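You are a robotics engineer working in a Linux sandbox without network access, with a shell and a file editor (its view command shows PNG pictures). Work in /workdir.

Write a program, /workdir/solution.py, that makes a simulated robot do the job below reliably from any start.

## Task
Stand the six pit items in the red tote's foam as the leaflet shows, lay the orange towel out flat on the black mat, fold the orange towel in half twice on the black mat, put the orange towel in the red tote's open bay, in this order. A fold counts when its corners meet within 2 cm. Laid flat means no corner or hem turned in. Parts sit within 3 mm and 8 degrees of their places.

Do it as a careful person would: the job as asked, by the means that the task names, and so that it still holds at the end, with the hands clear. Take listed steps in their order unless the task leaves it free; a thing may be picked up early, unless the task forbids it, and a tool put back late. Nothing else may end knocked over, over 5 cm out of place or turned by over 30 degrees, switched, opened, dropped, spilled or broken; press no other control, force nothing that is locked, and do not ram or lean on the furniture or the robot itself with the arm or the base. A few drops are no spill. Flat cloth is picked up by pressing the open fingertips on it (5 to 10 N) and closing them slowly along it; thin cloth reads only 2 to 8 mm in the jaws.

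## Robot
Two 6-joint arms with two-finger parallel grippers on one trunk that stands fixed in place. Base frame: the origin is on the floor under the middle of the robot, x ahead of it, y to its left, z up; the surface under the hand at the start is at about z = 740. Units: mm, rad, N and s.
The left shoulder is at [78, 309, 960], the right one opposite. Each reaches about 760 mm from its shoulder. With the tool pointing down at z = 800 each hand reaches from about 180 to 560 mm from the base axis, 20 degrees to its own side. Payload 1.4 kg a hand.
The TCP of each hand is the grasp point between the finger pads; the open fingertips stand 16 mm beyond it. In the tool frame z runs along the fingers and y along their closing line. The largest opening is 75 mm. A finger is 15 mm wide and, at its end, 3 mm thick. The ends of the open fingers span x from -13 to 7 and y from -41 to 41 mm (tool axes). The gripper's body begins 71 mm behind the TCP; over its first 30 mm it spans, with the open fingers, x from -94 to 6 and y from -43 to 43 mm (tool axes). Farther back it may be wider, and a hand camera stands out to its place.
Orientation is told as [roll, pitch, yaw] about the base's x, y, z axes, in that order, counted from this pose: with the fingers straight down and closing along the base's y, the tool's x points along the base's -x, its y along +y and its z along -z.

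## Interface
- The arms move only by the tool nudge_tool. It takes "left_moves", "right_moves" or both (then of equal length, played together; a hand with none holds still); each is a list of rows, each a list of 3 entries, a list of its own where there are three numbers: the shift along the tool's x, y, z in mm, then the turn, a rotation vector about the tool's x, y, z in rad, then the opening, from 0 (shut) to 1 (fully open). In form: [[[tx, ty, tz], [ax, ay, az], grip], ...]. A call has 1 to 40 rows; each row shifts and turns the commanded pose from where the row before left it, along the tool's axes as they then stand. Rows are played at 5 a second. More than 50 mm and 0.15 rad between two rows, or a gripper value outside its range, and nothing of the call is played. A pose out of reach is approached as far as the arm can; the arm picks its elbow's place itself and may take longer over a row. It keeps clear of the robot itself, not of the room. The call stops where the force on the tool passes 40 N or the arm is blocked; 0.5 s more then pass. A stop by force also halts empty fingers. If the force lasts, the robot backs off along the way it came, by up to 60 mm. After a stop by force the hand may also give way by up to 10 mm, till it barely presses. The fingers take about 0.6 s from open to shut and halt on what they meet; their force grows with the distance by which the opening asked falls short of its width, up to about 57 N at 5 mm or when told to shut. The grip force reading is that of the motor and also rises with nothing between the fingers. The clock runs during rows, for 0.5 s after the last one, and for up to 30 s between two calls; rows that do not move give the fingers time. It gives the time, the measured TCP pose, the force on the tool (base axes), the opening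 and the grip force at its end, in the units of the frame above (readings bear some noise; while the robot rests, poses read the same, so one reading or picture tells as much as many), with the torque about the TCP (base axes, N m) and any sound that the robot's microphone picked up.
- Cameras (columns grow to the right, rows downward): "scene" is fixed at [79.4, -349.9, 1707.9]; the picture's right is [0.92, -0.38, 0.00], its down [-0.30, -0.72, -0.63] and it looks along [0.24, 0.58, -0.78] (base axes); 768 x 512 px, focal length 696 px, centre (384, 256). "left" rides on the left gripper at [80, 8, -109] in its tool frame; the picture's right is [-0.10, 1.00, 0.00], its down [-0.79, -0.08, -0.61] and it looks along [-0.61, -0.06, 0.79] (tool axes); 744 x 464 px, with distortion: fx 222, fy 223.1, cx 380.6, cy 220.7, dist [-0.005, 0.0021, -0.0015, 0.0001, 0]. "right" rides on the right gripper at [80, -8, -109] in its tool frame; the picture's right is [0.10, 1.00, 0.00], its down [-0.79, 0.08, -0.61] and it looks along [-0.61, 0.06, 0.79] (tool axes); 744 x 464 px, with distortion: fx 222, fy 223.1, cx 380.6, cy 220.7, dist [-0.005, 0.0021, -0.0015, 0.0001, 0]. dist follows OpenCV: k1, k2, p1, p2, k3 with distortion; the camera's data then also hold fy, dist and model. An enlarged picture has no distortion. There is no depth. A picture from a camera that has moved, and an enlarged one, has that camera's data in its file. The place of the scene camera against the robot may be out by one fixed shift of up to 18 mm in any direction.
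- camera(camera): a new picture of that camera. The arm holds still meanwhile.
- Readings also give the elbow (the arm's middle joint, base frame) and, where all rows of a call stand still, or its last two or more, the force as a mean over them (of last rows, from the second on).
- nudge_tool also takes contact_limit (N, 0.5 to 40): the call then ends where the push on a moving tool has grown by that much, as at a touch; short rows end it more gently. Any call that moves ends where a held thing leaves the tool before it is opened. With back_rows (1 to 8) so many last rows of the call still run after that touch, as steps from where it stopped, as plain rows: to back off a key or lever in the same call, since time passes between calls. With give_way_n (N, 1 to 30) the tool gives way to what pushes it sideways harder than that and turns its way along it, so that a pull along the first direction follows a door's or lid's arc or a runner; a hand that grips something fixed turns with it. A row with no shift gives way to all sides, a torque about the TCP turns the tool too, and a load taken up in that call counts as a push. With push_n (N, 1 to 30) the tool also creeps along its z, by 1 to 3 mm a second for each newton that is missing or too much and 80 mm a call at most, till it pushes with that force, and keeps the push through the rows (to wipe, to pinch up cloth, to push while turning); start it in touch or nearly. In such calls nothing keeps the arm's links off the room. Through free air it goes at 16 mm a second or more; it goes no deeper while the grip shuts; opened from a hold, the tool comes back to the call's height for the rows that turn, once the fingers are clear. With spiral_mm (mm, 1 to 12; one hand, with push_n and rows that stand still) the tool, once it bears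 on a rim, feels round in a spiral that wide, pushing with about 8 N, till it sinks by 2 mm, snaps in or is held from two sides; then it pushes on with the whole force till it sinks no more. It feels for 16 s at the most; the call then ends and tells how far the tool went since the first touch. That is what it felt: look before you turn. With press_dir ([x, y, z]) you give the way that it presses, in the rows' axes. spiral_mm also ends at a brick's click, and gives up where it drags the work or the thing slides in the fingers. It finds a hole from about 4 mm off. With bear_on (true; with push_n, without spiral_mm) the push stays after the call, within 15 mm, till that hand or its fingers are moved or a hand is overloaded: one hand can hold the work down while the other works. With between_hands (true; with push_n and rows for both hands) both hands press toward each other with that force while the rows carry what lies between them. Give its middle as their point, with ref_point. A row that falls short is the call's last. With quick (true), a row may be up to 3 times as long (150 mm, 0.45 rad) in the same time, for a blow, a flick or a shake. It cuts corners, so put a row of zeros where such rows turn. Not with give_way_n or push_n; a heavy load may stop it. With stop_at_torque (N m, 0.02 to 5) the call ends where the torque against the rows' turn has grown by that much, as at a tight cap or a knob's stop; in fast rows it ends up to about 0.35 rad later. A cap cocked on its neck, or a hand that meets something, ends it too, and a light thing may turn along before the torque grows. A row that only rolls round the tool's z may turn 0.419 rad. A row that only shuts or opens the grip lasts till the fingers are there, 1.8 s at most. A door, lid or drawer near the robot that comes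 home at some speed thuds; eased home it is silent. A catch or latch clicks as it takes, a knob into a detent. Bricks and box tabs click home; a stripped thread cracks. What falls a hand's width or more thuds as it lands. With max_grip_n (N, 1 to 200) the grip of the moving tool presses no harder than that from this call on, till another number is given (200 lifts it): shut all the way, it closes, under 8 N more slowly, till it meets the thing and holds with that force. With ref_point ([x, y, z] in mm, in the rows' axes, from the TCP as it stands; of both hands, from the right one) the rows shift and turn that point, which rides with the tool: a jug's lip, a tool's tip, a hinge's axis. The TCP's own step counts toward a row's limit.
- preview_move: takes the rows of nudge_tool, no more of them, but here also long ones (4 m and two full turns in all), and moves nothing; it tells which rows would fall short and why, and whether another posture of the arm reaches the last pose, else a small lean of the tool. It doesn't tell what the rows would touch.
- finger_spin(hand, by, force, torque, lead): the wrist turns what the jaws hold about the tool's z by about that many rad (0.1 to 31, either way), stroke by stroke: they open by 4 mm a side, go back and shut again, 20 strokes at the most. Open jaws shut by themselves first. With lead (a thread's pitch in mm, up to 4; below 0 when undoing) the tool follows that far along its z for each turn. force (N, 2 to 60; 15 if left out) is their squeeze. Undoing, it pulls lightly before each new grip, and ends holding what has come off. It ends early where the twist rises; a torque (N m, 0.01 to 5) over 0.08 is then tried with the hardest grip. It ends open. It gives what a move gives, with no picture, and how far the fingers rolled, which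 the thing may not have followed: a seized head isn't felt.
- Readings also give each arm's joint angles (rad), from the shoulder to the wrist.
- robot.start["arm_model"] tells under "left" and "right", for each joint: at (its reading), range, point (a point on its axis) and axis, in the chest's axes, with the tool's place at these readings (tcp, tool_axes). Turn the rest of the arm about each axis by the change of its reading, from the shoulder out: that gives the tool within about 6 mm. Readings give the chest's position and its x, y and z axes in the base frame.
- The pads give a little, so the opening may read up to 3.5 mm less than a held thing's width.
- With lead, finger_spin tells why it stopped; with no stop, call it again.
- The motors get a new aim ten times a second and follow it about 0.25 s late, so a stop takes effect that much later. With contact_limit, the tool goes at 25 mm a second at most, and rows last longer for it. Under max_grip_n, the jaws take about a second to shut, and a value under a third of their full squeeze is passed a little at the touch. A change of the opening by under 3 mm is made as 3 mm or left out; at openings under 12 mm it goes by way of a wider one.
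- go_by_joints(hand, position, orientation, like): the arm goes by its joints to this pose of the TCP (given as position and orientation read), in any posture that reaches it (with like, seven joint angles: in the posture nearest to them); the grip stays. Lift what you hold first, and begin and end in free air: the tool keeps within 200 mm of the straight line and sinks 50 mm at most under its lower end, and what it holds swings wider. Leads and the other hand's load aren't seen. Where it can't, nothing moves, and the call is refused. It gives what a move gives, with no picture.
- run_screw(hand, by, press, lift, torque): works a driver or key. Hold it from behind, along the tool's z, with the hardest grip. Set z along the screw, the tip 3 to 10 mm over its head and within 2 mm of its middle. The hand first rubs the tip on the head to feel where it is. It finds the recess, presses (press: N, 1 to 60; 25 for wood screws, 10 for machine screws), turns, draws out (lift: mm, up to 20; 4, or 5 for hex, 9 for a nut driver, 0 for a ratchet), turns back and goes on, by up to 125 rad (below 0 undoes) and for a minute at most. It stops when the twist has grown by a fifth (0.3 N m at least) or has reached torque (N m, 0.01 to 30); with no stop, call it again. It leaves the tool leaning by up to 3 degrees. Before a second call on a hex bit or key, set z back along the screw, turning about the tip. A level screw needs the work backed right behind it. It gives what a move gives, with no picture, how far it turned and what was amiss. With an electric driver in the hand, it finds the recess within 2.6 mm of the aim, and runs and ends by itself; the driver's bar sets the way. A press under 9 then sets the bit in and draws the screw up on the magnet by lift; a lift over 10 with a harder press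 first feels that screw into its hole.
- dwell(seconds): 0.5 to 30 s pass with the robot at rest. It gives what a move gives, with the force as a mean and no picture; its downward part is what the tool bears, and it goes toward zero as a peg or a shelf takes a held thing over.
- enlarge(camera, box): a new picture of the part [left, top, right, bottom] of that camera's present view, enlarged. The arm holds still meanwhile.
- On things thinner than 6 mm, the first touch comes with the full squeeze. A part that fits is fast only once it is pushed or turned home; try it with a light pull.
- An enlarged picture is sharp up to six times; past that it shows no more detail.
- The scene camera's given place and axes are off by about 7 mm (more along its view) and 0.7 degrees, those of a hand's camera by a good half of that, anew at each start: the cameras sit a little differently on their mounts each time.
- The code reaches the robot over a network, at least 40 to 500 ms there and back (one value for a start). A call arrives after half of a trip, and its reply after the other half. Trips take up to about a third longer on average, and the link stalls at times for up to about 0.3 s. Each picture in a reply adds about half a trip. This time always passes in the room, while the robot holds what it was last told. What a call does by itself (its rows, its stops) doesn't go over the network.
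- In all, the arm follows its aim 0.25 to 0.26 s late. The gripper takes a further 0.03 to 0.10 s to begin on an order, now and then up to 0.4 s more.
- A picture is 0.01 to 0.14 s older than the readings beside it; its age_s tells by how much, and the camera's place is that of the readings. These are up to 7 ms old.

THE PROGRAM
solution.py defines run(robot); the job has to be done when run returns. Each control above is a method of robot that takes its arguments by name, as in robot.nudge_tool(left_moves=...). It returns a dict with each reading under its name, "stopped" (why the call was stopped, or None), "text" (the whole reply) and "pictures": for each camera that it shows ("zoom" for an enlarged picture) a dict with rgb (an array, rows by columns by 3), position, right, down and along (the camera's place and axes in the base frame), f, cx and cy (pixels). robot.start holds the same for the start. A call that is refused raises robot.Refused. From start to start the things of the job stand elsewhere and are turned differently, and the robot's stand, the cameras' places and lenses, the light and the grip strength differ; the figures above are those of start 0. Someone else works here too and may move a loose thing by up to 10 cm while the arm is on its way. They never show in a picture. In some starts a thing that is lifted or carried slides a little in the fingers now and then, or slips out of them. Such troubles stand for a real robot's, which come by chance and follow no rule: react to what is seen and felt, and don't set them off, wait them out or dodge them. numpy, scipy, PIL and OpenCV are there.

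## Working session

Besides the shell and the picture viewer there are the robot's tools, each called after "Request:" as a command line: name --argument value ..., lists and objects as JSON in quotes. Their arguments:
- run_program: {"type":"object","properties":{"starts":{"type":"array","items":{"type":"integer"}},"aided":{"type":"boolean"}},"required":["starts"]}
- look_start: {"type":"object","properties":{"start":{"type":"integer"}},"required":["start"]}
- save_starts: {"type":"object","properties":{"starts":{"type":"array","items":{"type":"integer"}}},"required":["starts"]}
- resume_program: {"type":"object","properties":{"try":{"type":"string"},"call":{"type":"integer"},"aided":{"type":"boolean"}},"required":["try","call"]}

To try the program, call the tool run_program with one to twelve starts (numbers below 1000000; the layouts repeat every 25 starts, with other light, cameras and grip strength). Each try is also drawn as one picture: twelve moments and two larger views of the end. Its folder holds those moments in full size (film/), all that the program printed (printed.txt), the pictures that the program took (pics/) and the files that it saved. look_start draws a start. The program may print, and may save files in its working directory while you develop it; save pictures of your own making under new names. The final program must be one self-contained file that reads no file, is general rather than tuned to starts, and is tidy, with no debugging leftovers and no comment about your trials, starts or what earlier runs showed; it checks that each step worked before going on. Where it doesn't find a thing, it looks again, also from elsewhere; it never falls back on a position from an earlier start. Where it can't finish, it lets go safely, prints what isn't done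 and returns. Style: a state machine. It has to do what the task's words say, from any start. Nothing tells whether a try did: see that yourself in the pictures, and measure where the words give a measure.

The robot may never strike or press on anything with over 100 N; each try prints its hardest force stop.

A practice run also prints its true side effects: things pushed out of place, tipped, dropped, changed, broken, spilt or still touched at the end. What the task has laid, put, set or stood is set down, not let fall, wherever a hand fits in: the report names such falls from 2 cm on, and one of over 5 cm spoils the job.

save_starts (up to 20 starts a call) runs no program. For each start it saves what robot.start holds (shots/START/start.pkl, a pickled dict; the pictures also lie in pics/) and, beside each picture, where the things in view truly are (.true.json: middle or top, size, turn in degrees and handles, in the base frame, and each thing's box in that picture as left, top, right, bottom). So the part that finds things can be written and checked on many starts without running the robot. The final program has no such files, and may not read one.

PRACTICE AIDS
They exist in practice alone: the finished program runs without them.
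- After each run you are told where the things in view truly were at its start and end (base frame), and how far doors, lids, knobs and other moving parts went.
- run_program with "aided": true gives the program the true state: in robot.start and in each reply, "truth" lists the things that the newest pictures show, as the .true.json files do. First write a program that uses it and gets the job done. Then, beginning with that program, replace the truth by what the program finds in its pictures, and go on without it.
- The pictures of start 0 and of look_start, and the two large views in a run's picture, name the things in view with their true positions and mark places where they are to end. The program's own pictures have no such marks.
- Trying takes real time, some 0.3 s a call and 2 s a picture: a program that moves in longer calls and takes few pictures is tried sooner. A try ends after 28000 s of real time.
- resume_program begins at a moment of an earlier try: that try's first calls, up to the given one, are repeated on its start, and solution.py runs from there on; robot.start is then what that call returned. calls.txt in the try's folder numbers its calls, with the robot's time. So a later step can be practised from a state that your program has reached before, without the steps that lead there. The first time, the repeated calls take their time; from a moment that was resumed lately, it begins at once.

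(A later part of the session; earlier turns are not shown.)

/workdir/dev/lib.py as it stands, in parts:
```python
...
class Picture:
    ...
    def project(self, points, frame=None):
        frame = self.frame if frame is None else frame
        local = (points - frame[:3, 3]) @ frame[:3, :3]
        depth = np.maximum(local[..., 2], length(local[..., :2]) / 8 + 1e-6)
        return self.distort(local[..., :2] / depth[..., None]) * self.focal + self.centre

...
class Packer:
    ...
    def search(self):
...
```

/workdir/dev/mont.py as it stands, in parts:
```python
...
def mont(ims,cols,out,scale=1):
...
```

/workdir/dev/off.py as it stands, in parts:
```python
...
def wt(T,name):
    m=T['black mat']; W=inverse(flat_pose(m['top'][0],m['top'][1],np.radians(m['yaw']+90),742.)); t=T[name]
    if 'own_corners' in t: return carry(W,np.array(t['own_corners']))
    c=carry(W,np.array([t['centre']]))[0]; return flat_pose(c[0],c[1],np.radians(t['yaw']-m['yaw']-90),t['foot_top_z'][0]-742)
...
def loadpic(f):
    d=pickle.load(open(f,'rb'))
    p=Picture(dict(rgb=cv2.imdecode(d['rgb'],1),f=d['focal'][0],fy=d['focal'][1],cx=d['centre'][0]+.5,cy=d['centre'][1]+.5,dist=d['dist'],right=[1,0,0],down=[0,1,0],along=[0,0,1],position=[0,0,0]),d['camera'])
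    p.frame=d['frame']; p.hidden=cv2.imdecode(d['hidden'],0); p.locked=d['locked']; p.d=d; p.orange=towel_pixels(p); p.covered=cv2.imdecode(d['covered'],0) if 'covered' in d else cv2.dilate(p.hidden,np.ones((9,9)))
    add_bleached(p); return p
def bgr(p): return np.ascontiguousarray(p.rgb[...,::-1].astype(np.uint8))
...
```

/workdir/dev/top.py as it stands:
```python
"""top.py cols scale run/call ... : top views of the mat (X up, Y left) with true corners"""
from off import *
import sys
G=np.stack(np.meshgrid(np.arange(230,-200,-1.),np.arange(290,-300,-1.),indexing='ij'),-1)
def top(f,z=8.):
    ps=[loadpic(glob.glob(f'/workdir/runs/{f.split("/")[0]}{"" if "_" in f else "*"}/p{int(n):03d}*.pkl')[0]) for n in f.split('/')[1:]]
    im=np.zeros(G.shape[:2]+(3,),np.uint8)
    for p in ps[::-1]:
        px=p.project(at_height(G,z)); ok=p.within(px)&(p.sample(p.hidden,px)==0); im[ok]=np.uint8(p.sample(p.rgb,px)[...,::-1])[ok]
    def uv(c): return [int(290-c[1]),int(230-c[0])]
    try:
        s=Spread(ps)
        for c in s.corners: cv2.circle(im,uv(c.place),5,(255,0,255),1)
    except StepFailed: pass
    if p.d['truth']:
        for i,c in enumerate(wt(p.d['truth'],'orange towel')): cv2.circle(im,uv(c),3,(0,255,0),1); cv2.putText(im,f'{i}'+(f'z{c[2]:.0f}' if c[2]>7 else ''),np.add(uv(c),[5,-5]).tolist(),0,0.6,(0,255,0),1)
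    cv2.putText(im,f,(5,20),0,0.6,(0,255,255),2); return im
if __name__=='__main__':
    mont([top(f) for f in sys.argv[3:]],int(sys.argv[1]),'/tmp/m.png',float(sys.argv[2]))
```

```bash
cd /workdir/dev; ./V 081_start88 081_start96 081_start90 081_start95 | cut -c1-220 | awk '!s[$0]++'
```

```text
==== 081_start88
 0.22 [ 6 108] [232 186] (-11,-14 1.2) (-74,83 5.6T) trail 
 0.42 [ 64 -15] [197 387] trail 
 0.41 [-11 -76] [437 177] (98,-231 23.6T) (-33,-170 0.0T) (-126,-70 0.8T) (158,-230 2.3) take_pair  SPAN 150.68 draw_out 
 0.54 [53 42] [367 232] (-33,-133 0.0T) (188,176 1.3) (127,-98 0.2T) take_pair  SPAN 223.09 draw_out 
 0.87 [ 5 -9] [368 280] (-118,-203 0.0T) (-144,161 2.7) (131,180 1.8) (159,-175 0.0T) take_pair  SPAN 216.11 lay_out 
 0.97 [-32 -32] [402 278] (-159,-238 0.6T) (-177,152 1.1T) (100,173 3.0T) (109,-227 1.1T) take_hem lay_under bring_back check_folds 
 0.53 [-100 6] [409 156] (-160,-204 0.0T) (-186,187 4.3T) (-102,196 1.5) (-39,220 1.8) (-5,-189 0.0)  GAP survey pairs [[50,15,2],[28,-13,9]] at [-162 -203 7] Setback: the corners of the fold do not meet. recover 
 0.56 [-100 10] [418 159] (-162,-204 0.0T) (-189,195 2.0T) (-3,-189 0.7) take_pair  SPAN 322.81 draw_out 
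 0.39 [38 28] [396 165] (1,-179 2.3) (91,198 1.6T) trail 
 0.36 [5 9] [458 144] (52,-166 0.7) (-8,-142 0.0T) (143,-182 2.0T) trail 
 0.35 [-39 100] [201 301] (22,183 1.2) (42,-57 4.4T) take_pair  SPAN 176.32 draw_out 
 0.46 [-43 51] [312 276] (97,52 0.0T) (-109,-115 0.0T) take_pair  SPAN 305.92 draw_out 
 0.66 [ 36 -63] [253 351] (-81,-185 0.7) (215,-173 0.0T) take_pair  SPAN 232.39 draw_out 
 0.58 [17 86] [336 272] (-34,-106 0.0) (-153,160 2.2T) (183,-31 0.0T) take_pair  SPAN 167.17 lay_out 
 0.89 [-38 -50] [399 279] (81,162 0.5T) (94,-238 0.3T) take_pair Setback: the right hand does not get the towel's corner. recover 
 0.87 [-42 -50] [394 280] (-138,-245 0.2) (83,155 0.2T) (75,-241 1.9T) take_pair  SPAN 151.02 draw_out 
 0.92 [-12 50] [402 278] (-185,-116 0.0T) (146,222 0.8T) (87,-171 0.0T) take_pair  SPAN 220.86 lay_out 
 0.98 [-10 -22] [406 281] (-157,-216 0.0T) (-142,179 0.6T) (136,174 0.4T) (114,-223 0.0T) take_hem lay_under bring_back check_folds 
 0.48 [-82 -21] [403 155] (-118,-223 3.0T) (-120,161 2.2) (-50,184 0.9) (18,-207 0.0)  GAP survey pairs [[1,3,6],[36,13,13]] at [-115 -223 3] Setback: the corners of the fold do not meet. recover 
 0.50 [-79 -25] [396 159] (-114,-227 8.4T) (-47,186 0.2) (20,-206 0.0) take_pair  SPAN 332.16 draw_out Not done: lay the towel flat; fold the towel; fold the towel again; put the towel in the bay. 
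==== 081_start96
 0.23 [-11 113] [197 189] (-41,-7 0.3) (-134,144 22.2T) (-7,226 0.3) (49,215 3.9T) trail 
 0.43 [ 40 -54] [199 385] (-84,-22 2.4) (146,121 1.5) take_pair  SPAN 241.23 draw_out 
 0.52 [ 126 -114] [341 226] (51,-287 1.3) (13,4 0.0T) (170,44 1.2) trail 
 0.48 [ 25 -40] [468 196] (-130,-219 0.4T) (-151,-111 2.1) (-65,5 0.0T) take_pair  SPAN 313.65 draw_out 
 0.96 [-9 -5] [400 283] (-131,-207 0.0T) (-151,192 0.0T) (129,198 0.5T) (122,-204 0.8) take_pair  SPAN 327.02 lay_out 
 0.95 [-5 2] [401 282] (-146,-188 0.1T) (-146,187 1.8T) (125,203 0.0T) (126,-198 0.7T) take_pair  SPAN 452.47 draw_out 
 0.65 [ 67 -31] [458 277] (-160,79 0.0T) (73,229 1.8T) take_pair  SPAN 334.79 draw_out 
 0.77 [-13 -3] [401 235] (-114,-198 0.0T) (-117,198 0.4T) (106,190 1.7) take_pair  SPAN 319.06 lay_out 
 0.96 [-8 -4] [398 283] (-150,-184 0.5T) (-145,197 0.0T) (127,193 0.2T) (125,-206 0.7) take_pair  SPAN 316.11 lay_out 
 0.96 [-8 -4] [398 283] (-148,-190 0.7T) (-150,192 0.0T) (121,196 0.0T) (127,-203 0.6) take_hem lay_under bring_back check_folds 
 0.47 [-20 -13] [402 145] (-89,185 2.5T) (45,190 0.0) (60,-203 0.0) (-66,-220 1.4T)  GAP survey pairs [[4,-1,8],[-5,-27,7]] at [ -75 -211 3] take_end carry_over check_folds 
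 0.24 [-27 86] [208 143] (-92,-22 0.0) (-97,186 2.3T) (37,182 0.1) (45,-3 0.1)  GAP survey 33 [[-5,-19,6],[-9,14,17],[-12,-12,23]] at [-91 173 3] take_ridge draw_into_bay check_bay 
 0.24 [ 26 -380] [207 149] (-44,-483 0.1) (-40,-277 2.4T) (102,-284 1.6) (91,-477 0.8)  GAP survey 24 [[-6,-14,7],[-8,6,17],[-14,-18,23]] at [ -35 -283 5] The pit kit is packed. 
==== 081_start90
 0.22 [-3 92] [203 189] (-32,-32 0.5) (-96,73 6.8T) (-126,129 19.4T) (-65,177 2.8) (5,210 0.9) (60,195 4.1T) trail 
 0.41 [-2 22] [190 379] (-65,-172 0.0T) (93,-21 0.0T) take_pair  SPAN 473.33 draw_out 
 0.57 [30 28] [481 231] (-89,-45 0.0T) (-49,108 0.0T) (129,269 0.3T) take_pair  SPAN 236.05 draw_out 
 0.88 [24 87] [281 369] (-168,-41 1.1T) (-139,239 0.0T) (210,206 2.3) take_pair  SPAN 468.77 draw_out 
 0.56 [10 17] [474 251] (-57,-54 0.1T) (-108,92 0.0T) (121,241 1.0T) take_pair  SPAN 334.01 draw_out 
 0.72 [73 55] [392 256] (-33,-143 0.1T) (-18,250 0.0T) take_pair  SPAN 324.12 lay_out 
 0.96 [-21 -3] [399 283] (-162,-196 0.4T) (-160,195 2.0T) (113,194 0.0T) (108,-204 0.1T) take_hem Setback: the right hand does not get the towel's corner. recover 
 0.96 [-21 -3] [399 283] (-162,-195 0.2T) (-159,195 1.9T) (113,194 0.0T) (108,-204 0.2T) take_hem Setback: the right hand does not get the towel's corner. recover 
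 0.96 [-21 -3] [399 283] (-162,-196 0.4T) (-160,195 2.2T) (113,194 0.0T) (108,-204 0.1T) take_hem Setback: the right hand does not get the towel's corner. recover 
 0.96 [-21 -3] [398 283] (-162,-196 0.4T) (-159,195 1.9T) (113,194 0.0T) (109,-204 0.3T) take_hem Setback: the right hand does not get the towel's corner. recover 
 0.96 [-21 -3] [399 283] (-162,-195 0.4T) (-159,195 1.9T) (113,194 0.0T) (108,-204 0.2T) take_hem Setback: the right hand does not get the towel's corner. recover 
 0.96 [-21 -3] [399 283] (-162,-196 0.4T) (-159,196 1.9T) (113,194 0.0T) (108,-204 0.1T) take_hem Setback: the right hand does not get the towel's corner. recover 
 0.96 [-21 -3] [399 283] (-162,-196 0.4T) (-160,195 1.7T) (113,194 0.0T) (108,-204 0.2T) take_hem Setback: the right hand does not get the towel's corner. recover 
 0.96 [-21 -3] [399 283] (-162,-196 0.4T) (-159,194 2.1T) (113,194 0.0T) (108,-204 0.2T) take_hem Setback: the right hand does not get the towel's corner. recover 
 0.96 [-21 -3] [399 283] (-162,-196 0.4T) (-159,195 2.1T) (113,194 0.0T) (108,-204 0.2T) take_hem Setback: the right hand does not get the towel's corner. recover 
 0.96 [-21 -3] [399 283] (-162,-196 0.4T) (-160,194 2.2T) (113,194 0.0T) (108,-204 0.2T) take_hem Setback: the right hand does not get the towel's corner. recover 
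 0.96 [-21 -3] [399 283] (-162,-196 0.5T) (-159,194 1.9T) (113,194 0.0T) (108,-204 0.2T) take_hem Setback: the right hand does not get the towel's corner. recover 
 0.96 [-21 -3] [399 283] (-162,-195 0.7T) (-159,195 2.1T) (113,194 0.0T) (108,-204 0.3T) take_hem Setback: the right hand does not get the towel's corner. recover 
 0.96 [-21 -3] [399 283] (-162,-195 0.3T) (-159,194 1.9T) (113,194 0.0T) (108,-204 0.2T) take_hem Setback: the right hand does not get the towel's corner. recover 
 0.96 [-21 -3] [399 283] (-162,-195 0.6T) (-160,194 2.4T) (113,194 0.0T) (108,-204 0.3T) take_hem Setback: the right hand does not get the towel's corner. recover 
 0.96 [-21 -3] [399 283] (-162,-196 0.5T) (-160,195 2.4T) (113,194 0.0T) (108,-204 0.2T) take_hem Setback: the right hand does not get the towel's corner. recover 
 0.96 [-21 -4] [399 283] (-162,-196 0.6T) (-160,195 2.0T) (113,194 0.0T) (108,-204 0.2T) take_hem Setback: the right hand does not get the towel's corner. recover 
 0.96 [-21 -3] [399 283] (-162,-196 0.3T) (-160,194 1.9T) (113,194 0.0T) (108,-204 0.3T) take_hem Setback: the right hand does not get the towel's corner. recover 
 0.96 [-21 -3] [399 283] (-162,-196 0.4T) (-160,194 2.1T) (113,194 0.0T) (108,-204 0.2T) take_hem Setback: the right hand does not get the towel's corner. recover 
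 0.96 [-21 -3] [399 283] (-162,-195 0.2T) (-160,195 2.0T) (113,194 0.0T) (108,-204 0.2T) take_hem Setback: the right hand does not get the towel's corner. recover 
 0.96 [-21 -3] [398 283] (-162,-196 0.4T) (-160,195 1.9T) (113,194 0.0T) (108,-204 0.2T) take_hem Setback: the right hand does not get the towel's corner. Not done: fold the towel; fold the towel again; put the towel in 
==== 081_start95
 0.22 [-9 97] [220 194] (-25,-33 0.8) (-99,62 3.0T) (-127,125 4.3T) trail 
 0.41 [ 55 -41] [394 176] (-105,79 0.0T) (73,74 6.8T) trail 
 0.39 [ 13 -28] [137 439] (126,-205 4.8T) (-189,65 2.7) (-180,88 2.6) (-58,130 0.0) (166,-75 2.3T) take_pair  SPAN 420.71 draw_out 
 0.57 [-36 14] [245 438] (-24,-129 0.1T) (-156,1 0.0T) (207,11 2.9T) take_pair  SPAN 177.91 draw_out 
 0.65 [ 4 65] [423 209] (28,-163 0.0T) (-115,-110 1.1) (-39,287 1.5) (9,285 8.1T) (160,217 4.8T) take_pair  SPAN 93.73 draw_out 
 0.76 [-25 105] [401 279] (-142,-108 0.0T) (135,-69 0.0T) take_pair  SPAN 219.45 lay_out 
 0.97 [-3 -0] [401 280] (-142,-195 0.0T) (-138,201 0.0T) (141,190 0.0T) (128,-202 1.0T) take_hem lay_under bring_back check_folds 
 0.50 [-81 25] [408 155] (-153,214 0.0T) (1,227 0.9) (-9,-176 0.0)  GAP survey pairs [[-2,5,6],[37,-3,7]] at [-146 -180 3] Setback: the corners of the fold do not meet. recover 
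 0.53 [-76 26] [412 160] (-148,-181 2.6T) (-156,220 2.4T) (4,233 2.4) (-7,-177 0.6) trail 
 0.43 [ 28 -44] [396 162] (23,-200 0.5T) (-101,90 1.7) (-7,167 2.2) (148,-204 1.4) take_pair  SPAN 298.79 draw_out 
 0.43 [31 56] [387 183] (67,-75 12.0T) (-122,190 1.2T) take_pair  SPAN 326.42 draw_out 
 0.29 [ 48 103] [360 136] take_pair  SPAN 324.86 draw_out 
 0.30 [ 80 100] [382 152] (-16,277 2.1) trail 
 0.49 [ 24 -63] [187 405] (-185,-20 0.3) (-104,112 1.0T) trail 
 0.50 [ 41 -45] [168 418] (-150,42 0.2) (-67,150 0.0T) (202,-157 0.7T) take_pair  SPAN 464.14 draw_out 
 0.47 [-11 21] [486 214] (-0,-107 0.0T) (-131,15 0.0T) (173,-159 5.0T) take_pair  SPAN 218.49 draw_out Setback: the left arm fell short (out of reach). recover 
 0.31 [41 18] [150 281] (132,-102 5.3T) (-42,147 1.2) (161,29 2.3) trail 
 0.28 [ 47 -74] [153 295] (-102,-45 0.7) (-43,37 7.9T) trail 
 0.51 [-62 -5] [425 214] (-71,-223 1.9) (-148,-46 2.0) (-148,105 0.8T) (-105,122 1.8) (11,199 1.0T) take_pair  SPAN 314.43 draw_out 
 0.42 [ 20 177] [253 378] (-123,-5 9.8T) (213,196 2.3) (203,167 3.5T) (14,67 0.0T) trail 
 0.34 [ 14 -14] [454 120] (48,-130 6.4T) (-69,159 2.8) (138,-205 5.0T) trail 
 0.47 [ 8 -60] [421 173] (66,-261 0.0T) (-157,76 0.0T) (-44,140 1.8) (110,-47 0.0T) take_pair  SPAN 479.2 draw_out 
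 0.45 [-5 17] [487 212] (-134,28 0.0T) (181,-162 1.8T) take_pair  SPAN 202.29 draw_out Setback: the left arm fell short (out of reach). recover 
 0.30 [56 20] [290 143] (-68,82 6.1T) (56,137 2.2) (195,-34 2.9) (111,-125 0.4) trail 
 0.39 [ 97 -82] [219 303] (-69,-108 0.0) (4,56 1.0T) (58,74 0.3) (152,-247 1.0) take_pair  SPAN 229.23 lay_out 
 0.51 [ 1 -104] [215 321] (-134,-213 0.9) (-170,-41 0.2T) (-101,-9 2.0T) (102,16 0.3T) (159,-74 0.1T) (134,-197 2.9) take_pair  SPAN 221.41 Not done: lay the towel flat; fold the towel; fold the towel again; put the towe
```

```bash
cd /workdir/dev; for r in 79 93 96; do ./T 081_start$r 200 | sed -n '/STATE take_hem/,/GAP survey/p' | grep -v "NEAT\|BOX" | sed 's/ call/ c/;s/real.*//' ; done | cut -c1-190
```

```text
STATE take_hem c 335 
 corner [ -90 -237] true-seen [0,0,2]
 corner [-128 160] true-seen [0,-3,4]
 corner [ -91 -237] true-seen [1,0,2]
 PINCH right [ -81 -214] closing -95.0 lean -18.0 width 3.5 tips [ -82 -216 22] true [-9,0,20]
 corner [-139 133] true-seen [-2,-1,4]
 corner [-138 133] true-seen [-3,-1,4]
 PINCH left [-125 114] closing 95.0 lean 24.0 width 4.2 tips [-129 100 29] true [-18,-15,27]
STATE lay_under c 352 
 LAY l [-145 146 280] [ 40 146 90] at [ 37 134 83] r [-145 -186 280] [ 40 -186 90] at [ 43 -182 103]
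STATE bring_back c 356 
 UNSEEN corner [-60 180] true-seen [-66,-3,3] [83,-45,80]
 UNSEEN corner [ -60 -220] true-seen [-77,3,8] [94,40,101]
 steered l [-10 148 70] [-13 136 62] bend 0 w4.2 r [ -4 -188 70] [ 2 -178 94] bend 17 w3.5
 UNSEEN corner [-60 180] true-seen [-66,-3,3] [32,-43,60]
 UNSEEN corner [ -60 -220] true-seen [-77,3,8] [55,43,93]
 steered l [-35 148 48] [-38 136 41] bend 0 w4.2 r [ -30 -187 48] [ -22 -177 74] bend 14 w3.5
 UNSEEN corner [-60 180] true-seen [-66,-3,3] [7,-43,39]
 UNSEEN corner [ -60 -220] true-seen [-77,3,8] [30,44,73]
 steered l [-50 148 16] [-49 138 18] bend 0 w4.2 r [ -44 -187 16] [ -38 -177 39] bend 12 w3.5
STATE check_folds c 369 
TOWEL [[-142,-240,6],[-127,154,3],[-64,152,9],[-63,-222,8]] 0.63
 GAP survey pairs [[79,18,2],[63,-2,6]] at [-142 -240 6]
STATE take_hem c 493 
 corner [-104 -235] true-seen [0,4,4]
 corner [-127 165] true-seen [0,-1,3]
 corner [-106 -231] true-seen [2,0,4]
 PINCH right [ -77 -209] closing 133.0 lean 30.0 width 4.8 tips [ -82 -210 21] true [-22,-18,47]
 corner [-135 145] true-seen [-1,-1,3]
 corner [-133 145] true-seen [-3,-1,3]
 PINCH left [-121 125] closing 93.0 lean 24.0 width 3.7 tips [-124 110 30] true [-13,-16,38]
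STATE lay_under c 510 
 LAY l [-145 155 280] [ 40 155 90] at [ 38 137 81] r [-145 -195 280] [ 40 -195 90] at [ 39 -187 90]
STATE bring_back c 514 
 UNSEEN corner [-60 180] true-seen [87,-43,89] [-64,-12,3]
 UNSEEN corner [ -60 -220] true-seen [77,15,112] [-40,-7,5]
 UNSEEN corner [-60 180] true-seen [36,-53,70] [-64,-12,3]
 UNSEEN corner [ -60 -220] true-seen [59,6,102] [-40,-7,5]
 UNSEEN corner [-60 180] true-seen [14,-51,50] [-64,-12,3]
 UNSEEN corner [ -60 -220] true-seen [39,10,90] [-40,-7,5]
STATE check_folds c 527 
TOWEL [[-58,-219,14],[-63,171,8],[-132,158,3],[-97,-237,5]] 0.61
 GAP survey pairs [[39,18,9],[69,13,5]] at [ -97 -237 5]
STATE take_hem c 343 
 corner [-153 -194] true-seen [-1,1,4]
 corner [-145 188] true-seen [-3,0,3]
 corner [-150 -196] true-seen [-4,3,4]
 PINCH right [-140 -174] closing 89.0 lean 24.0 width 3.9 tips [-142 -175 27] true [-12,-2,31]
 corner [-157 173] true-seen [-2,0,3]
 corner [-156 173] true-seen [-3,0,3]
 PINCH left [-145 152] closing 89.0 lean 24.0 width 4.2 tips [-150 143 32] true [-20,-10,28]
STATE lay_under c 360 
 LAY l [-145 166 280] [ 40 166 90] at [ 40 157 88] r [-145 -166 280] [ 40 -166 90] at [ 45 -157 106]
STATE bring_back c 364 
 UNSEEN corner [-60 200] true-seen [-33,6,3] [86,-44,85]
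 UNSEEN corner [ -60 -200] true-seen [-57,10,5] [93,44,111]
 UNSEEN corner [-60 200] true-seen [-33,6,3] [36,-45,67]
 UNSEEN corner [ -60 -200] true-seen [-57,10,5] [43,43,78]
 corner [-92 208] true-seen [-1,-2,3] [44,-52,46]
 UNSEEN corner [ -60 -200] true-seen [-57,10,5] [19,43,55]
STATE check_folds c 377 
TOWEL [[-118,-187,5],[-99,210,3],[-94,183,9],[-63,-181,9]] 0.57
 GAP survey pairs [[55,6,4],[5,-27,6]] at [-118 -187 5]
STATE take_hem c 511 
 corner [-148 -200] true-seen [-2,1,3]
 corner [-150 187] true-seen [0,0,3]
 corner [-148 -200] true-seen [-2,1,3]
 PINCH right [-137 -178] closing 90.0 lean 24.0 width 4.2 tips [-143 -178 26] true [-21,0,22]
 corner [-160 171] true-seen [-1,0,3]
 PINCH left [-143 150] closing 90.0 lean 24.0 width 3.9 tips [-148 142 32] true [-19,-11,36]
STATE lay_under c 528 
 LAY l [-145 165 280] [ 40 165 90] at [ 41 157 89] r [-145 -165 280] [ 40 -165 90] at [ 43 -160 100]
STATE bring_back c 532 
 UNSEEN corner [-60 200] true-seen [-51,-7,5] [88,-45,95]
 UNSEEN corner [ -60 -200] true-seen [-32,-3,3] [89,42,96]
 UNSEEN corner [-60 200] true-seen [-51,-7,5] [45,-46,77]
 UNSEEN corner [ -60 -200] true-seen [-33,-3,3] [40,41,66]
 UNSEEN corner [-60 200] true-seen [-51,-7,5] [20,-45,55]
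 corner [ -91 -204] true-seen [-2,1,3] [47,46,45]
STATE check_folds c 545 
TOWEL [[-112,190,5],[-99,-208,3],[-96,-194,11],[-61,190,9]] 0.56
 GAP survey pairs [[3,14,8],[51,0,4]] at [ -99 -208 3]
STATE take_hem c 776 
 corner [-145 -183] true-seen [-2,-2,3]
 corner [-144 197] true-seen [-3,-2,6]
 corner [-142 -186] true-seen [-5,1,3]
 PINCH right [-132 -164] closing 90.0 lean 24.0 width 4.2 tips [-137 -164 25] true [-19,-1,20]
 corner [-159 178] true-seen [1,1,8]
 PINCH left [-136 160] closing 90.0 lean 30.0 width 4.8 tips [-140 149 34] true [-21,-8,22]
STATE lay_under c 792 
 LAY l [-145 167 280] [ 40 167 90] at [ 41 157 93] r [-145 -167 280] [ 40 -167 90] at [ 43 -154 104]
STATE bring_back c 796 
 UNSEEN corner [-60 200] true-seen [84,-39,82] [-22,-3,3]
 UNSEEN corner [ -60 -200] true-seen [89,47,100] [-22,1,3]
 UNSEEN corner [-60 200] true-seen [46,-38,62] [-22,-3,3]
 UNSEEN corner [ -60 -200] true-seen [39,48,70] [-22,1,3]
 corner [-80 198] true-seen [40,-36,41] [-2,-1,3]
 corner [ -81 -200] true-seen [36,48,49] [-1,1,3]
STATE check_folds c 809 
TOWEL [[-87,-193,8],[-83,176,10],[-82,197,3],[-84,-199,3]] 0.52
 GAP survey pairs [[-3,6,5],[-1,-21,7]] at [ -84 -199 3]
STATE take_hem c 546 
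 corner [-148 -190] true-seen [-2,0,4]
 corner [-150 192] true-seen [0,-1,6]
 corner [-145 -191] true-seen [-5,1,4]
 PINCH right [-132 -169] closing 90.0 lean 24.0 width 4.3 tips [-137 -170 26] true [-24,-2,29]
 corner [-159 175] true-seen [-2,-1,8]
 corner [-158 175] true-seen [-3,-1,8]
 PINCH left [-146 154] closing 90.0 lean 18.0 width 4.7 tips [-152 143 32] true [-18,-14,30]
STATE lay_under c 562 
 LAY l [-145 165 280] [ 40 165 90] at [ 41 152 84] r [-145 -165 280] [ 40 -165 90] at [ 46 -158 94]
STATE bring_back c 566 
 UNSEEN corner [-60 200] true-seen [88,-50,82] [-29,-11,3]
 UNSEEN corner [ -60 -200] true-seen [85,42,98] [-13,-6,3]
 UNSEEN corner [-60 200] true-seen [41,-48,65] [-29,-11,3]
 corner [ -73 -207] true-seen [52,51,72] [0,1,3]
 corner [-87 190] true-seen [41,-39,43] [-2,-1,3]
 corner [ -71 -207] true-seen [14,49,51] [-2,1,3]
STATE check_folds c 579 
TOWEL [[-71,-212,11],[-95,159,10],[-90,186,3],[-75,-211,3]] 0.51
 GAP survey pairs [[4,-1,8],[-5,-27,7]] at [ -75 -211 3]
```

```bash
cd /workdir/dev; cat show.py; ls ../runs/081_start93 | head -5; ls ../runs/081_start93 | grep -E "p3(6|7)"; sed -n 360,380p ../runs/081_start93/calls.txt | cut -c1-100; ls ../runs/081_start93/pics | sed -n 1,5p
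```

```text
import sys,glob,re
from off import *
def show(run,pat='',cols=3,scale=0.6,marks=True):
    ims=[]
    for f in sorted(glob.glob(f'/workdir/runs/{run}*/p*.pkl')):
        if not re.search(pat,f.split('/')[-1]): continue
        p=loadpic(f); im=bgr(p)
        if marks and 'orange towel' in p.d['truth'] and 'black mat' in p.d['truth']:
            for i,u in enumerate(p.project(wt(p.d['truth'],'orange towel'))):
                cv2.circle(im,np.int32(u).tolist(),4,(0,255,0),1); cv2.putText(im,str(i),np.int32(u+[5,-5]).tolist(),0,0.6,(0,255,0),1)
        cv2.putText(im,f.split('/')[-1][:-4],(5,22),0,0.7,(0,255,255),2); ims.append(im)
    mont(ims,cols,'/tmp/m.png',scale); print(len(ims))
if __name__=='__main__':
    a=sys.argv; show(a[1],a[2] if len(a)>2 else '',int(a[3]) if len(a)>3 else 3,float(a[4]) if len(a)>4 else 0.6)
calls.txt
film
film.png
log.txt
p003_left.pkl
p365_left.pkl
p366_right.pkl
p368_left.pkl
p369_right.pkl
p371_left.pkl
p372_right.pkl
360 565.4 s nudge_tool
361 568.1 s nudge_tool
362 569.8 s dwell
363 571.2 s nudge_tool
364 573.2 s nudge_tool
365 573.4 s camera
366 573.9 s camera
367 576.2 s nudge_tool
368 576.4 s camera
369 576.8 s camera
370 578.6 s nudge_tool
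371 578.8 s camera
372 579.4 s camera
373 581.7 s nudge_tool
374 583.1 s nudge_tool
375 584.3 s nudge_tool
376 586.2 s nudge_tool
377 587.7 s nudge_tool
378 591.2 s nudge_tool
379 593.4 s nudge_tool
380 593.6 s camera
000_left.json
000_left.png
000_right.json
000_right.png
000_scene.json
```

```bash
cd /workdir/dev; python3 show.py 081_start93 'p36[5689]|p37[12]' 2 0.7
```

```text
6
```

View /tmp/m.png

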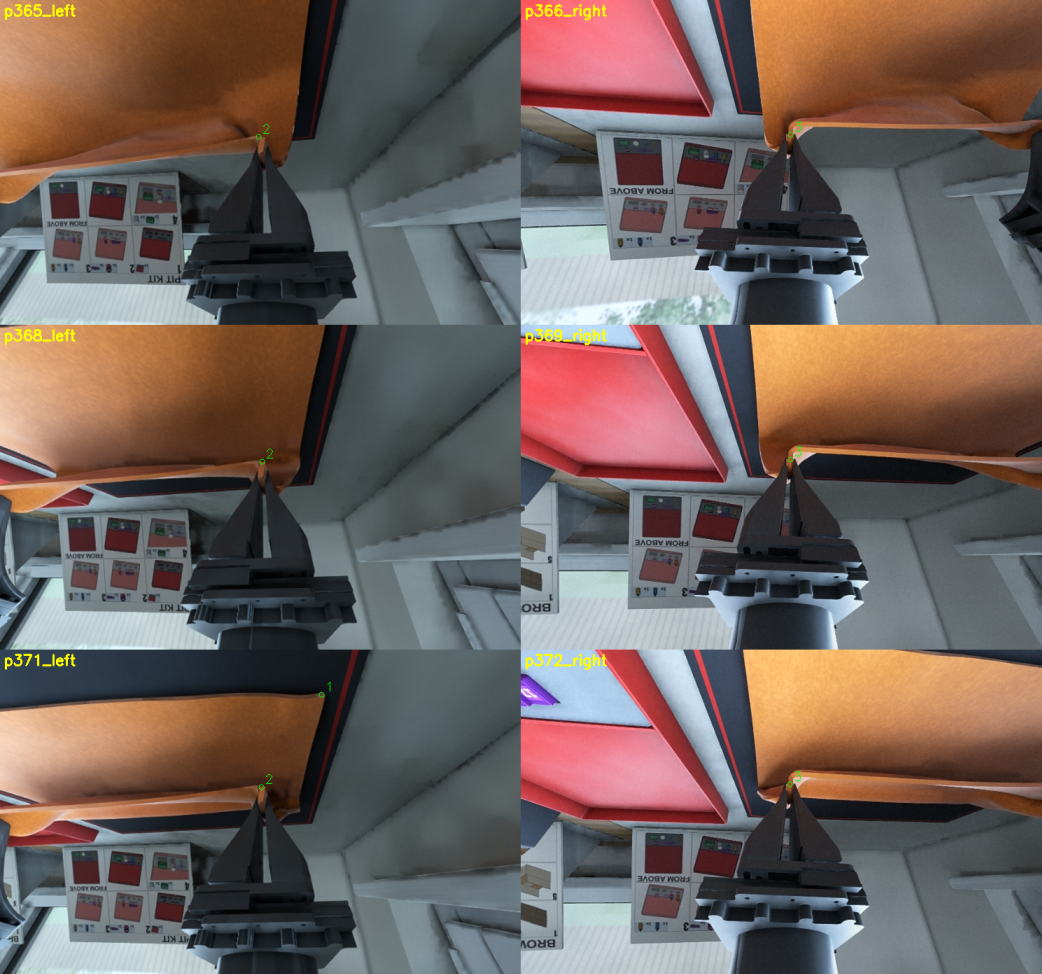

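```bash
cd /workdir/dev; ls ../runs/081_start93 | grep -E "p(80|81)"; ls ../runs/081_start96 | grep -E "p(57|58)"; python3 - <<'E'
from show import *
ims=[]
for f in ['081_start93/p803_left','081_start93/p804_right','081_start93/p813','081_start96/p573_left','081_start96/p574_right','081_start96/p583']:
    g=sorted(glob.glob('/workdir/runs/'+f+'*.pkl'))
    if not g: print('none',f); continue
    p=loadpic(g[0]); im=bgr(p)
    if 'orange towel' in p.d['truth'] and 'black mat' in p.d['truth']:
        for i,u in enumerate(p.project(wt(p.d['truth'],'orange towel'))):
            cv2.circle(im,np.int32(u).tolist(),4,(0,255,0),1)
    ims.append(cv2.resize(im,(744,464)))
mont(ims,3,'/tmp/m.png',0.7)
E
```

```text
p800_left.pkl
p801_right.pkl
p803_left.pkl
p804_right.pkl
p812_left.pkl
p813_left.pkl
p815_left.pkl
p816_left.pkl
p818_left.pkl
p570_left.pkl
p571_right.pkl
p573_left.pkl
p574_right.pkl
p582_left.pkl
p583_left.pkl
p585_left.pkl
p586_left.pkl
p588_left.pkl
```

View /tmp/m.png

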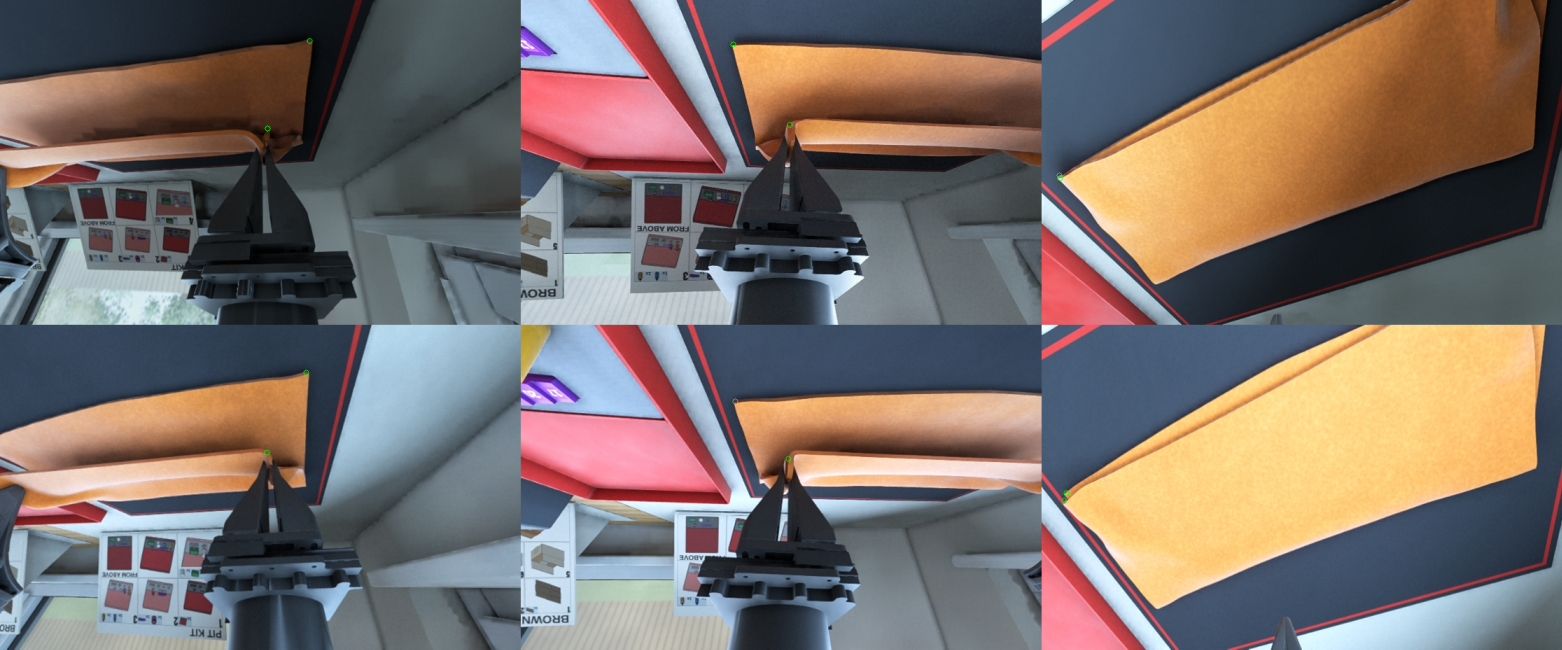

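```bash
cd /workdir/dev; for r in 85 96 76 93; do ./T 081_start$r 200 | sed -n '/STATE take_end/,/STATE draw_into/p' | grep -v "NEAT\|BOX\|^TOWEL" | sed 's/ call/ c/;s/real.*//' | tail -15; done | cut -c1-190; cat > pk.py <<'E'
import sys
from show import *
# pk.py run:call ... : first picture at/after call
ims=[]
for a in sys.argv[3:]:
    run,n=a.split(':'); 
    for n in n.split(','):
        g=[f for f in sorted(glob.glob(f'/workdir/runs/{run}*/p*.pkl'),key=lambda f:int(re.search(r'/p(\d+)_',f)[1])) if int(re.search(r'/p(\d+)_',f)[1])>=int(n)]
        p=loadpic(g[0]); im=bgr(p)
        if 'orange towel' in p.d['truth'] and 'black mat' in p.d['truth']:
            for i,u in enumerate(p.project(wt(p.d['truth'],'orange towel'))):
                cv2.circle(im,np.int32(u).tolist(),4,(0,255,0),1)
        s=min(744/im.shape[1],464/im.shape[0]); im=cv2.resize(im,None,fx=s,fy=s); o=np.zeros((464,744,3),np.uint8); o[:im.shape[0],:im.shape[1]]=im[:464,:744]
        cv2.putText(o,run[-7:]+' '+g[0].split('/')[-1][:-4],(5,22),0,0.7,(0,255,255),2); ims.append(o)
mont(ims,int(sys.argv[1]),'/tmp/m.png',float(sys.argv[2]))
E
```

```text
STATE check_folds c 339 
 GAP survey pairs [[-9,6,6],[14,-1,6]] at [-133 -242 2]
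STATE take_end c 342 
 UNSEEN corner [-142 -248] true-seen [0,12,8] [9,6,2]
 corner [-134 141] true-seen [15,3,9] [1,4,3]
 PINCH left [ -97 -221] closing 113.0 lean -24.0 width 6.0 tips [ -99 -222 31] true [-45,-12,46] [-38,-21,19]
STATE carry_over c 349 
 corner [-137 130] true-seen [14,-1,9] [0,3,3]
 corner [-137 131] true-seen [3,-105,82] [14,-2,9] [0,2,3] [12,-109,48]
 corner [-137 133] true-seen [3,-77,59] [14,-4,9] [0,0,3] [13,-82,27]
STATE check_folds c 360 
 GAP survey 30 [[13,-3,5],[7,19,9],[11,-11,17]] at [-137 134 3]
STATE take_ridge c 367 
 PINCH left [-64 -30] closing 92.0 lean 3.0 width 6.5 tips [-54 -70 38] true
STATE draw_into_bay c 378 
STATE take_end c 586 
 corner [ -66 -220] true-seen [-5,8,11] [-9,9,3]
 corner [-89 185] true-seen [-6,-26,10] [-1,1,3]
 PINCH left [ -23 -186] closing 92.0 lean 12.0 width 7.4 tips [ -24 -180 27] true [-39,-26,30] [-41,-26,24]
STATE carry_over c 594 
 corner [-90 169] true-seen [-6,-21,11] [-1,4,3]
 corner [-90 172] true-seen [-6,-24,11] [-1,1,3]
 corner [-89 173] true-seen [0,-81,70] [-7,-25,11] [-2,0,3] [7,-98,60]
STATE check_folds c 605 
 GAP survey 33 [[-5,-19,6],[-9,14,17],[-12,-12,23]] at [-91 173 3]
STATE take_ridge c 611 
 PINCH right [-23 1] closing 93.0 lean 3.0 width 9.0 tips [-26 -20 23] true
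STATE draw_into_bay c 622 
STATE take_end c 430 
 corner [ -67 -218] true-seen [-1,3,11] [0,4,5]
 corner [-77 183] true-seen [0,-9,9] [2,1,3]
 PINCH left [ -23 -192] closing 91.0 lean 12.0 width 6.8 tips [ -24 -190 24] true [-40,-22,31] [-32,-22,27]
STATE carry_over c 437 
 corner [-77 161] true-seen [-2,-6,9] [0,3,3]
 corner [-74 162] true-seen [4,-107,94] [-5,-7,9] [-3,2,3]
 corner [-73 163] true-seen [3,-78,71] [-6,-8,9] [-4,1,3] [15,-86,68]
STATE check_folds c 447 
 GAP survey 25 [[-2,-9,6],[1,16,20],[3,-2,23]] at [-77 164 3]
STATE take_ridge c 453 
 PINCH right [-7 -5] closing 90.0 lean 0.0 width 8.5 tips [-14 -30 25] true
STATE draw_into_bay c 465 
STATE take_end c 816 
 corner [ -85 -193] true-seen [-2,0,8] [1,-6,3]
 corner [-82 197] true-seen [-1,-21,10] [0,0,3]
 PINCH left [ -40 -178] closing 90.0 lean 24.0 width 7.3 tips [ -46 -172 22] true [-49,-13,22] [-28,-25,10]
STATE carry_over c 824 
 corner [-81 177] true-seen [-3,-18,10] [-1,1,3]
 corner [-83 178] true-seen [5,-108,86] [-1,-19,10] [1,0,3]
 corner [-82 179] true-seen [3,-79,65] [-2,-20,10] [0,-1,3] [31,-100,63]
STATE check_folds c 835 
 GAP survey 25 [[-2,-18,7],[2,7,26],[1,-10,37]] at [-82 178 3]
STATE take_ridge c 841 
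 PINCH right [-19 7] closing 88.0 lean 6.0 width 8.1 tips [-22 -17 34] true
STATE draw_into_bay c 854 
```

```bash
cd /workdir/dev; ls ../runs/081_start85 | grep -E "p3[56]" | tr '\n' ' '; ls ../runs/081_start96 | grep -E "p(59|60|61)" | tr '\n' ' ';ls ../runs/081_start76 | grep -E "p4[345]" | tr '\n' ' ';ls ../runs/081_start93 | grep -E "p8[234]" | tr '\n' ' '; python3 pk.py 4 0.55 081_start85:355,364,366 081_start96:600,609 081_start76:443,451 081_start93:830,839
```

```text
p351_left.pkl p353_left.pkl p355_left.pkl p362_left.pkl p363_left.pkl p366_right.pkl p367_right.pkl p590_left.pkl p596_left.pkl p598_left.pkl p600_left.pkl p607_left.pkl p608_left.pkl p610_left.pkl p611_left.pkl p614_right.pkl p616_right.pkl p430_left.pkl p432_left.pkl p434_left.pkl p439_left.pkl p441_left.pkl p443_left.pkl p449_left.pkl p450_left.pkl p452_left.pkl p453_left.pkl p456_right.pkl p458_right.pkl p820_left.pkl p826_left.pkl p828_left.pkl p830_left.pkl p837_left.pkl p838_left.pkl p840_left.pkl p841_left.pkl p844_right.pkl p846_right.pkl 
```

View /tmp/m.png

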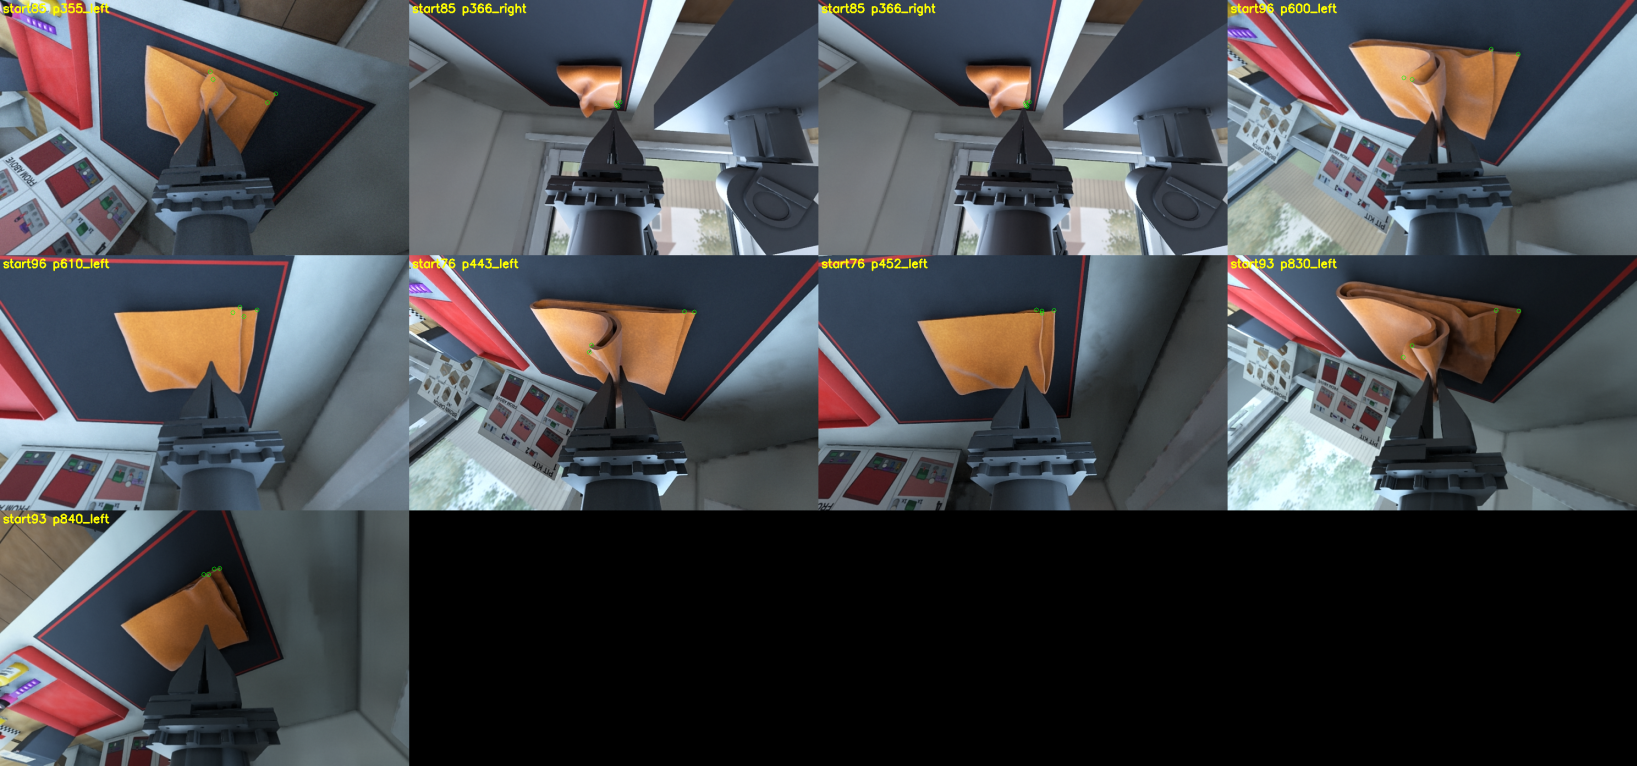

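```bash
cd /workdir/dev; python3 seq.py 7 0.42 081_start81; ./T 081_start81 200 | sed -n '/STATE inspect/,$p' | grep "LAY\|PINCH\|SPAN" | sed 's/ tips.*true/ T/;s/closing //;s/ width//' | cut -c1-135 | sed -n '7,70p'
```

```text
 PINCH left [-71 -46] -171.0 lean -6.0 4.7 T [5,-8,25]
 SPAN 241.28
 LAY l [-290 -35 395] [ 48 160 25] at [ 44 160 24] r [-174 -235 395] [164 -40 25] at [160 -38 26]
 PINCH left [-136 -154] -161.0 lean -0.0 3.9 T [18,-8,38]
 SPAN 324.3
 LAY l [-210 127 275] [ 60 127 25] at [ 56 124 19] r [-210 -187 275] [ 60 -187 25] at [ 55 -183 24]
 PINCH left [-88 180] 76.0 lean 30.0 4.2 T [-15,-8,18]
 PINCH right [-152 -86] 76.0 lean -0.0 7.8 T [8,21,8]
 SPAN 257.97
 LAY l [-165 -251 420] [-58 150 25] at [-53 146 31] r [ 74 -315 420] [182 86 25] at [178 84 24]
 PINCH left [-77 -26] 110.0 lean 6.0 3.9 T [-26,-14,32]
 LAY l [ -74 -240 470] [-119 188 25] at [-120 188 32]
 PINCH right [ -84 -117] 112.0 lean 30.0 6.0 T [21,-56,3] [-21,-23,24]
 PINCH left [-160 88] 122.0 lean 36.0 6.2 T [-18,-2,19]
 SPAN 394.02
 LAY l [-313 63 245] [-143 233 25] at [-139 230 29] r [ -42 -208 245] [128 -38 25] at [119 -35 29]
 PINCH left [-51 -63] 96.0 lean 48.0 5.5 T [-15,-1,27]
 SPAN 209.45
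 LAY l [-282 -49 395] [ 56 146 25] at [ 53 143 33] r [-182 -221 395] [156 -26 25] at [147 -22 30]
 PINCH left [ -69 -182] 40.0 lean 48.0 5.7 T [-34,60,3]
 SPAN 324.8
 LAY l [-210 127 275] [ 60 127 25] at [ 50 124 25] r [-210 -187 275] [ 60 -187 25] at [ 56 -183 28]
 PINCH left [-59 170] 85.0 lean 30.0 4.9 T [-15,-6,17] [44,-31,13]
 PINCH right [ -84 -110] -95.0 lean -18.0 6.2 T [38,32,6]
 SPAN 268.13
 LAY l [-210 69 300] [85 69 25] at [87 69 41] r [-210 -189 300] [ 85 -189 25] at [ 81 -184 27]
 PINCH left [-96 76] 94.0 lean 18.0 5.7 T [-12,-7,24]
 PINCH right [ -81 -215] 94.0 lean 6.0 6.2 T [100,21,33] [-8,9,11]
 SPAN 284.25
 LAY l [150 108 265] [-145 108 22] at [-144 106 26] r [ 150 -168 265] [-145 -168 22] at [-145 -159 28]
 PINCH left [-151 113] 88.0 lean 24.0 3.9 T [-12,-8,27]
 PINCH right [-122 -169] 88.0 lean 30.0 8.3 T [-26,6,5]
 SPAN 293.43
 LAY l [-210 82 300] [85 82 25] at [84 78 37] r [-210 -202 300] [ 85 -202 25] at [ 82 -198 28]
 PINCH left [-89 36] 110.0 lean 6.0 5.5 T [-14,-8,23]
 LAY l [ -74 -240 470] [-119 188 25] at [-116 191 39]
 PINCH left [-77 214] 107.0 lean 30.0 6.0 T [-23,-16,23]
 PINCH right [ 40 -182] 107.0 lean -12.0 3.1 T [-8,-12,13]
 SPAN 441.54
 LAY l [-264 103 315] [ 36 183 25] at [ 38 176 40] r [-152 -314 315] [ 147 -234 25] at [ 144 -230 20]
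 PINCH left [ 50 179] 110.0 lean 48.0 3.9 T [-4,-13,11]
 PINCH right [ -70 -132] 70.0 lean 12.0 3.9 T [-14,1,9]
 SPAN 336.76
 LAY l [-225 133 300] [ 70 133 25] at [ 73 133 43] r [-225 -193 300] [ 70 -193 25] at [ 68 -188 28]
 PINCH left [-127 137] 120.0 lean 12.0 4.2 T [-9,-9,16]
 LAY l [ -74 -240 470] [-119 188 25] at [-116 190 40]
 PINCH left [-36 171] 94.0 lean 36.0 7.8 T [-82,-23,4] [-58,46,3]
 PINCH right [ 3 -192] 94.0 lean -18.0 5.7 T [-4,-10,17]
 SPAN 407.6
 LAY l [-301 97 315] [-33 252 25] at [-28 248 39] r [-103 -247 315] [166 -92 25] at [162 -84 26]
 PINCH left [ -64 -103] -179.0 lean -6.0 4.4 T [8,-9,24]
 SPAN 224.21
 LAY l [-286 -42 395] [ 52 153 25] at [ 56 153 43] r [-178 -228 395] [159 -33 25] at [155 -34 14]
```

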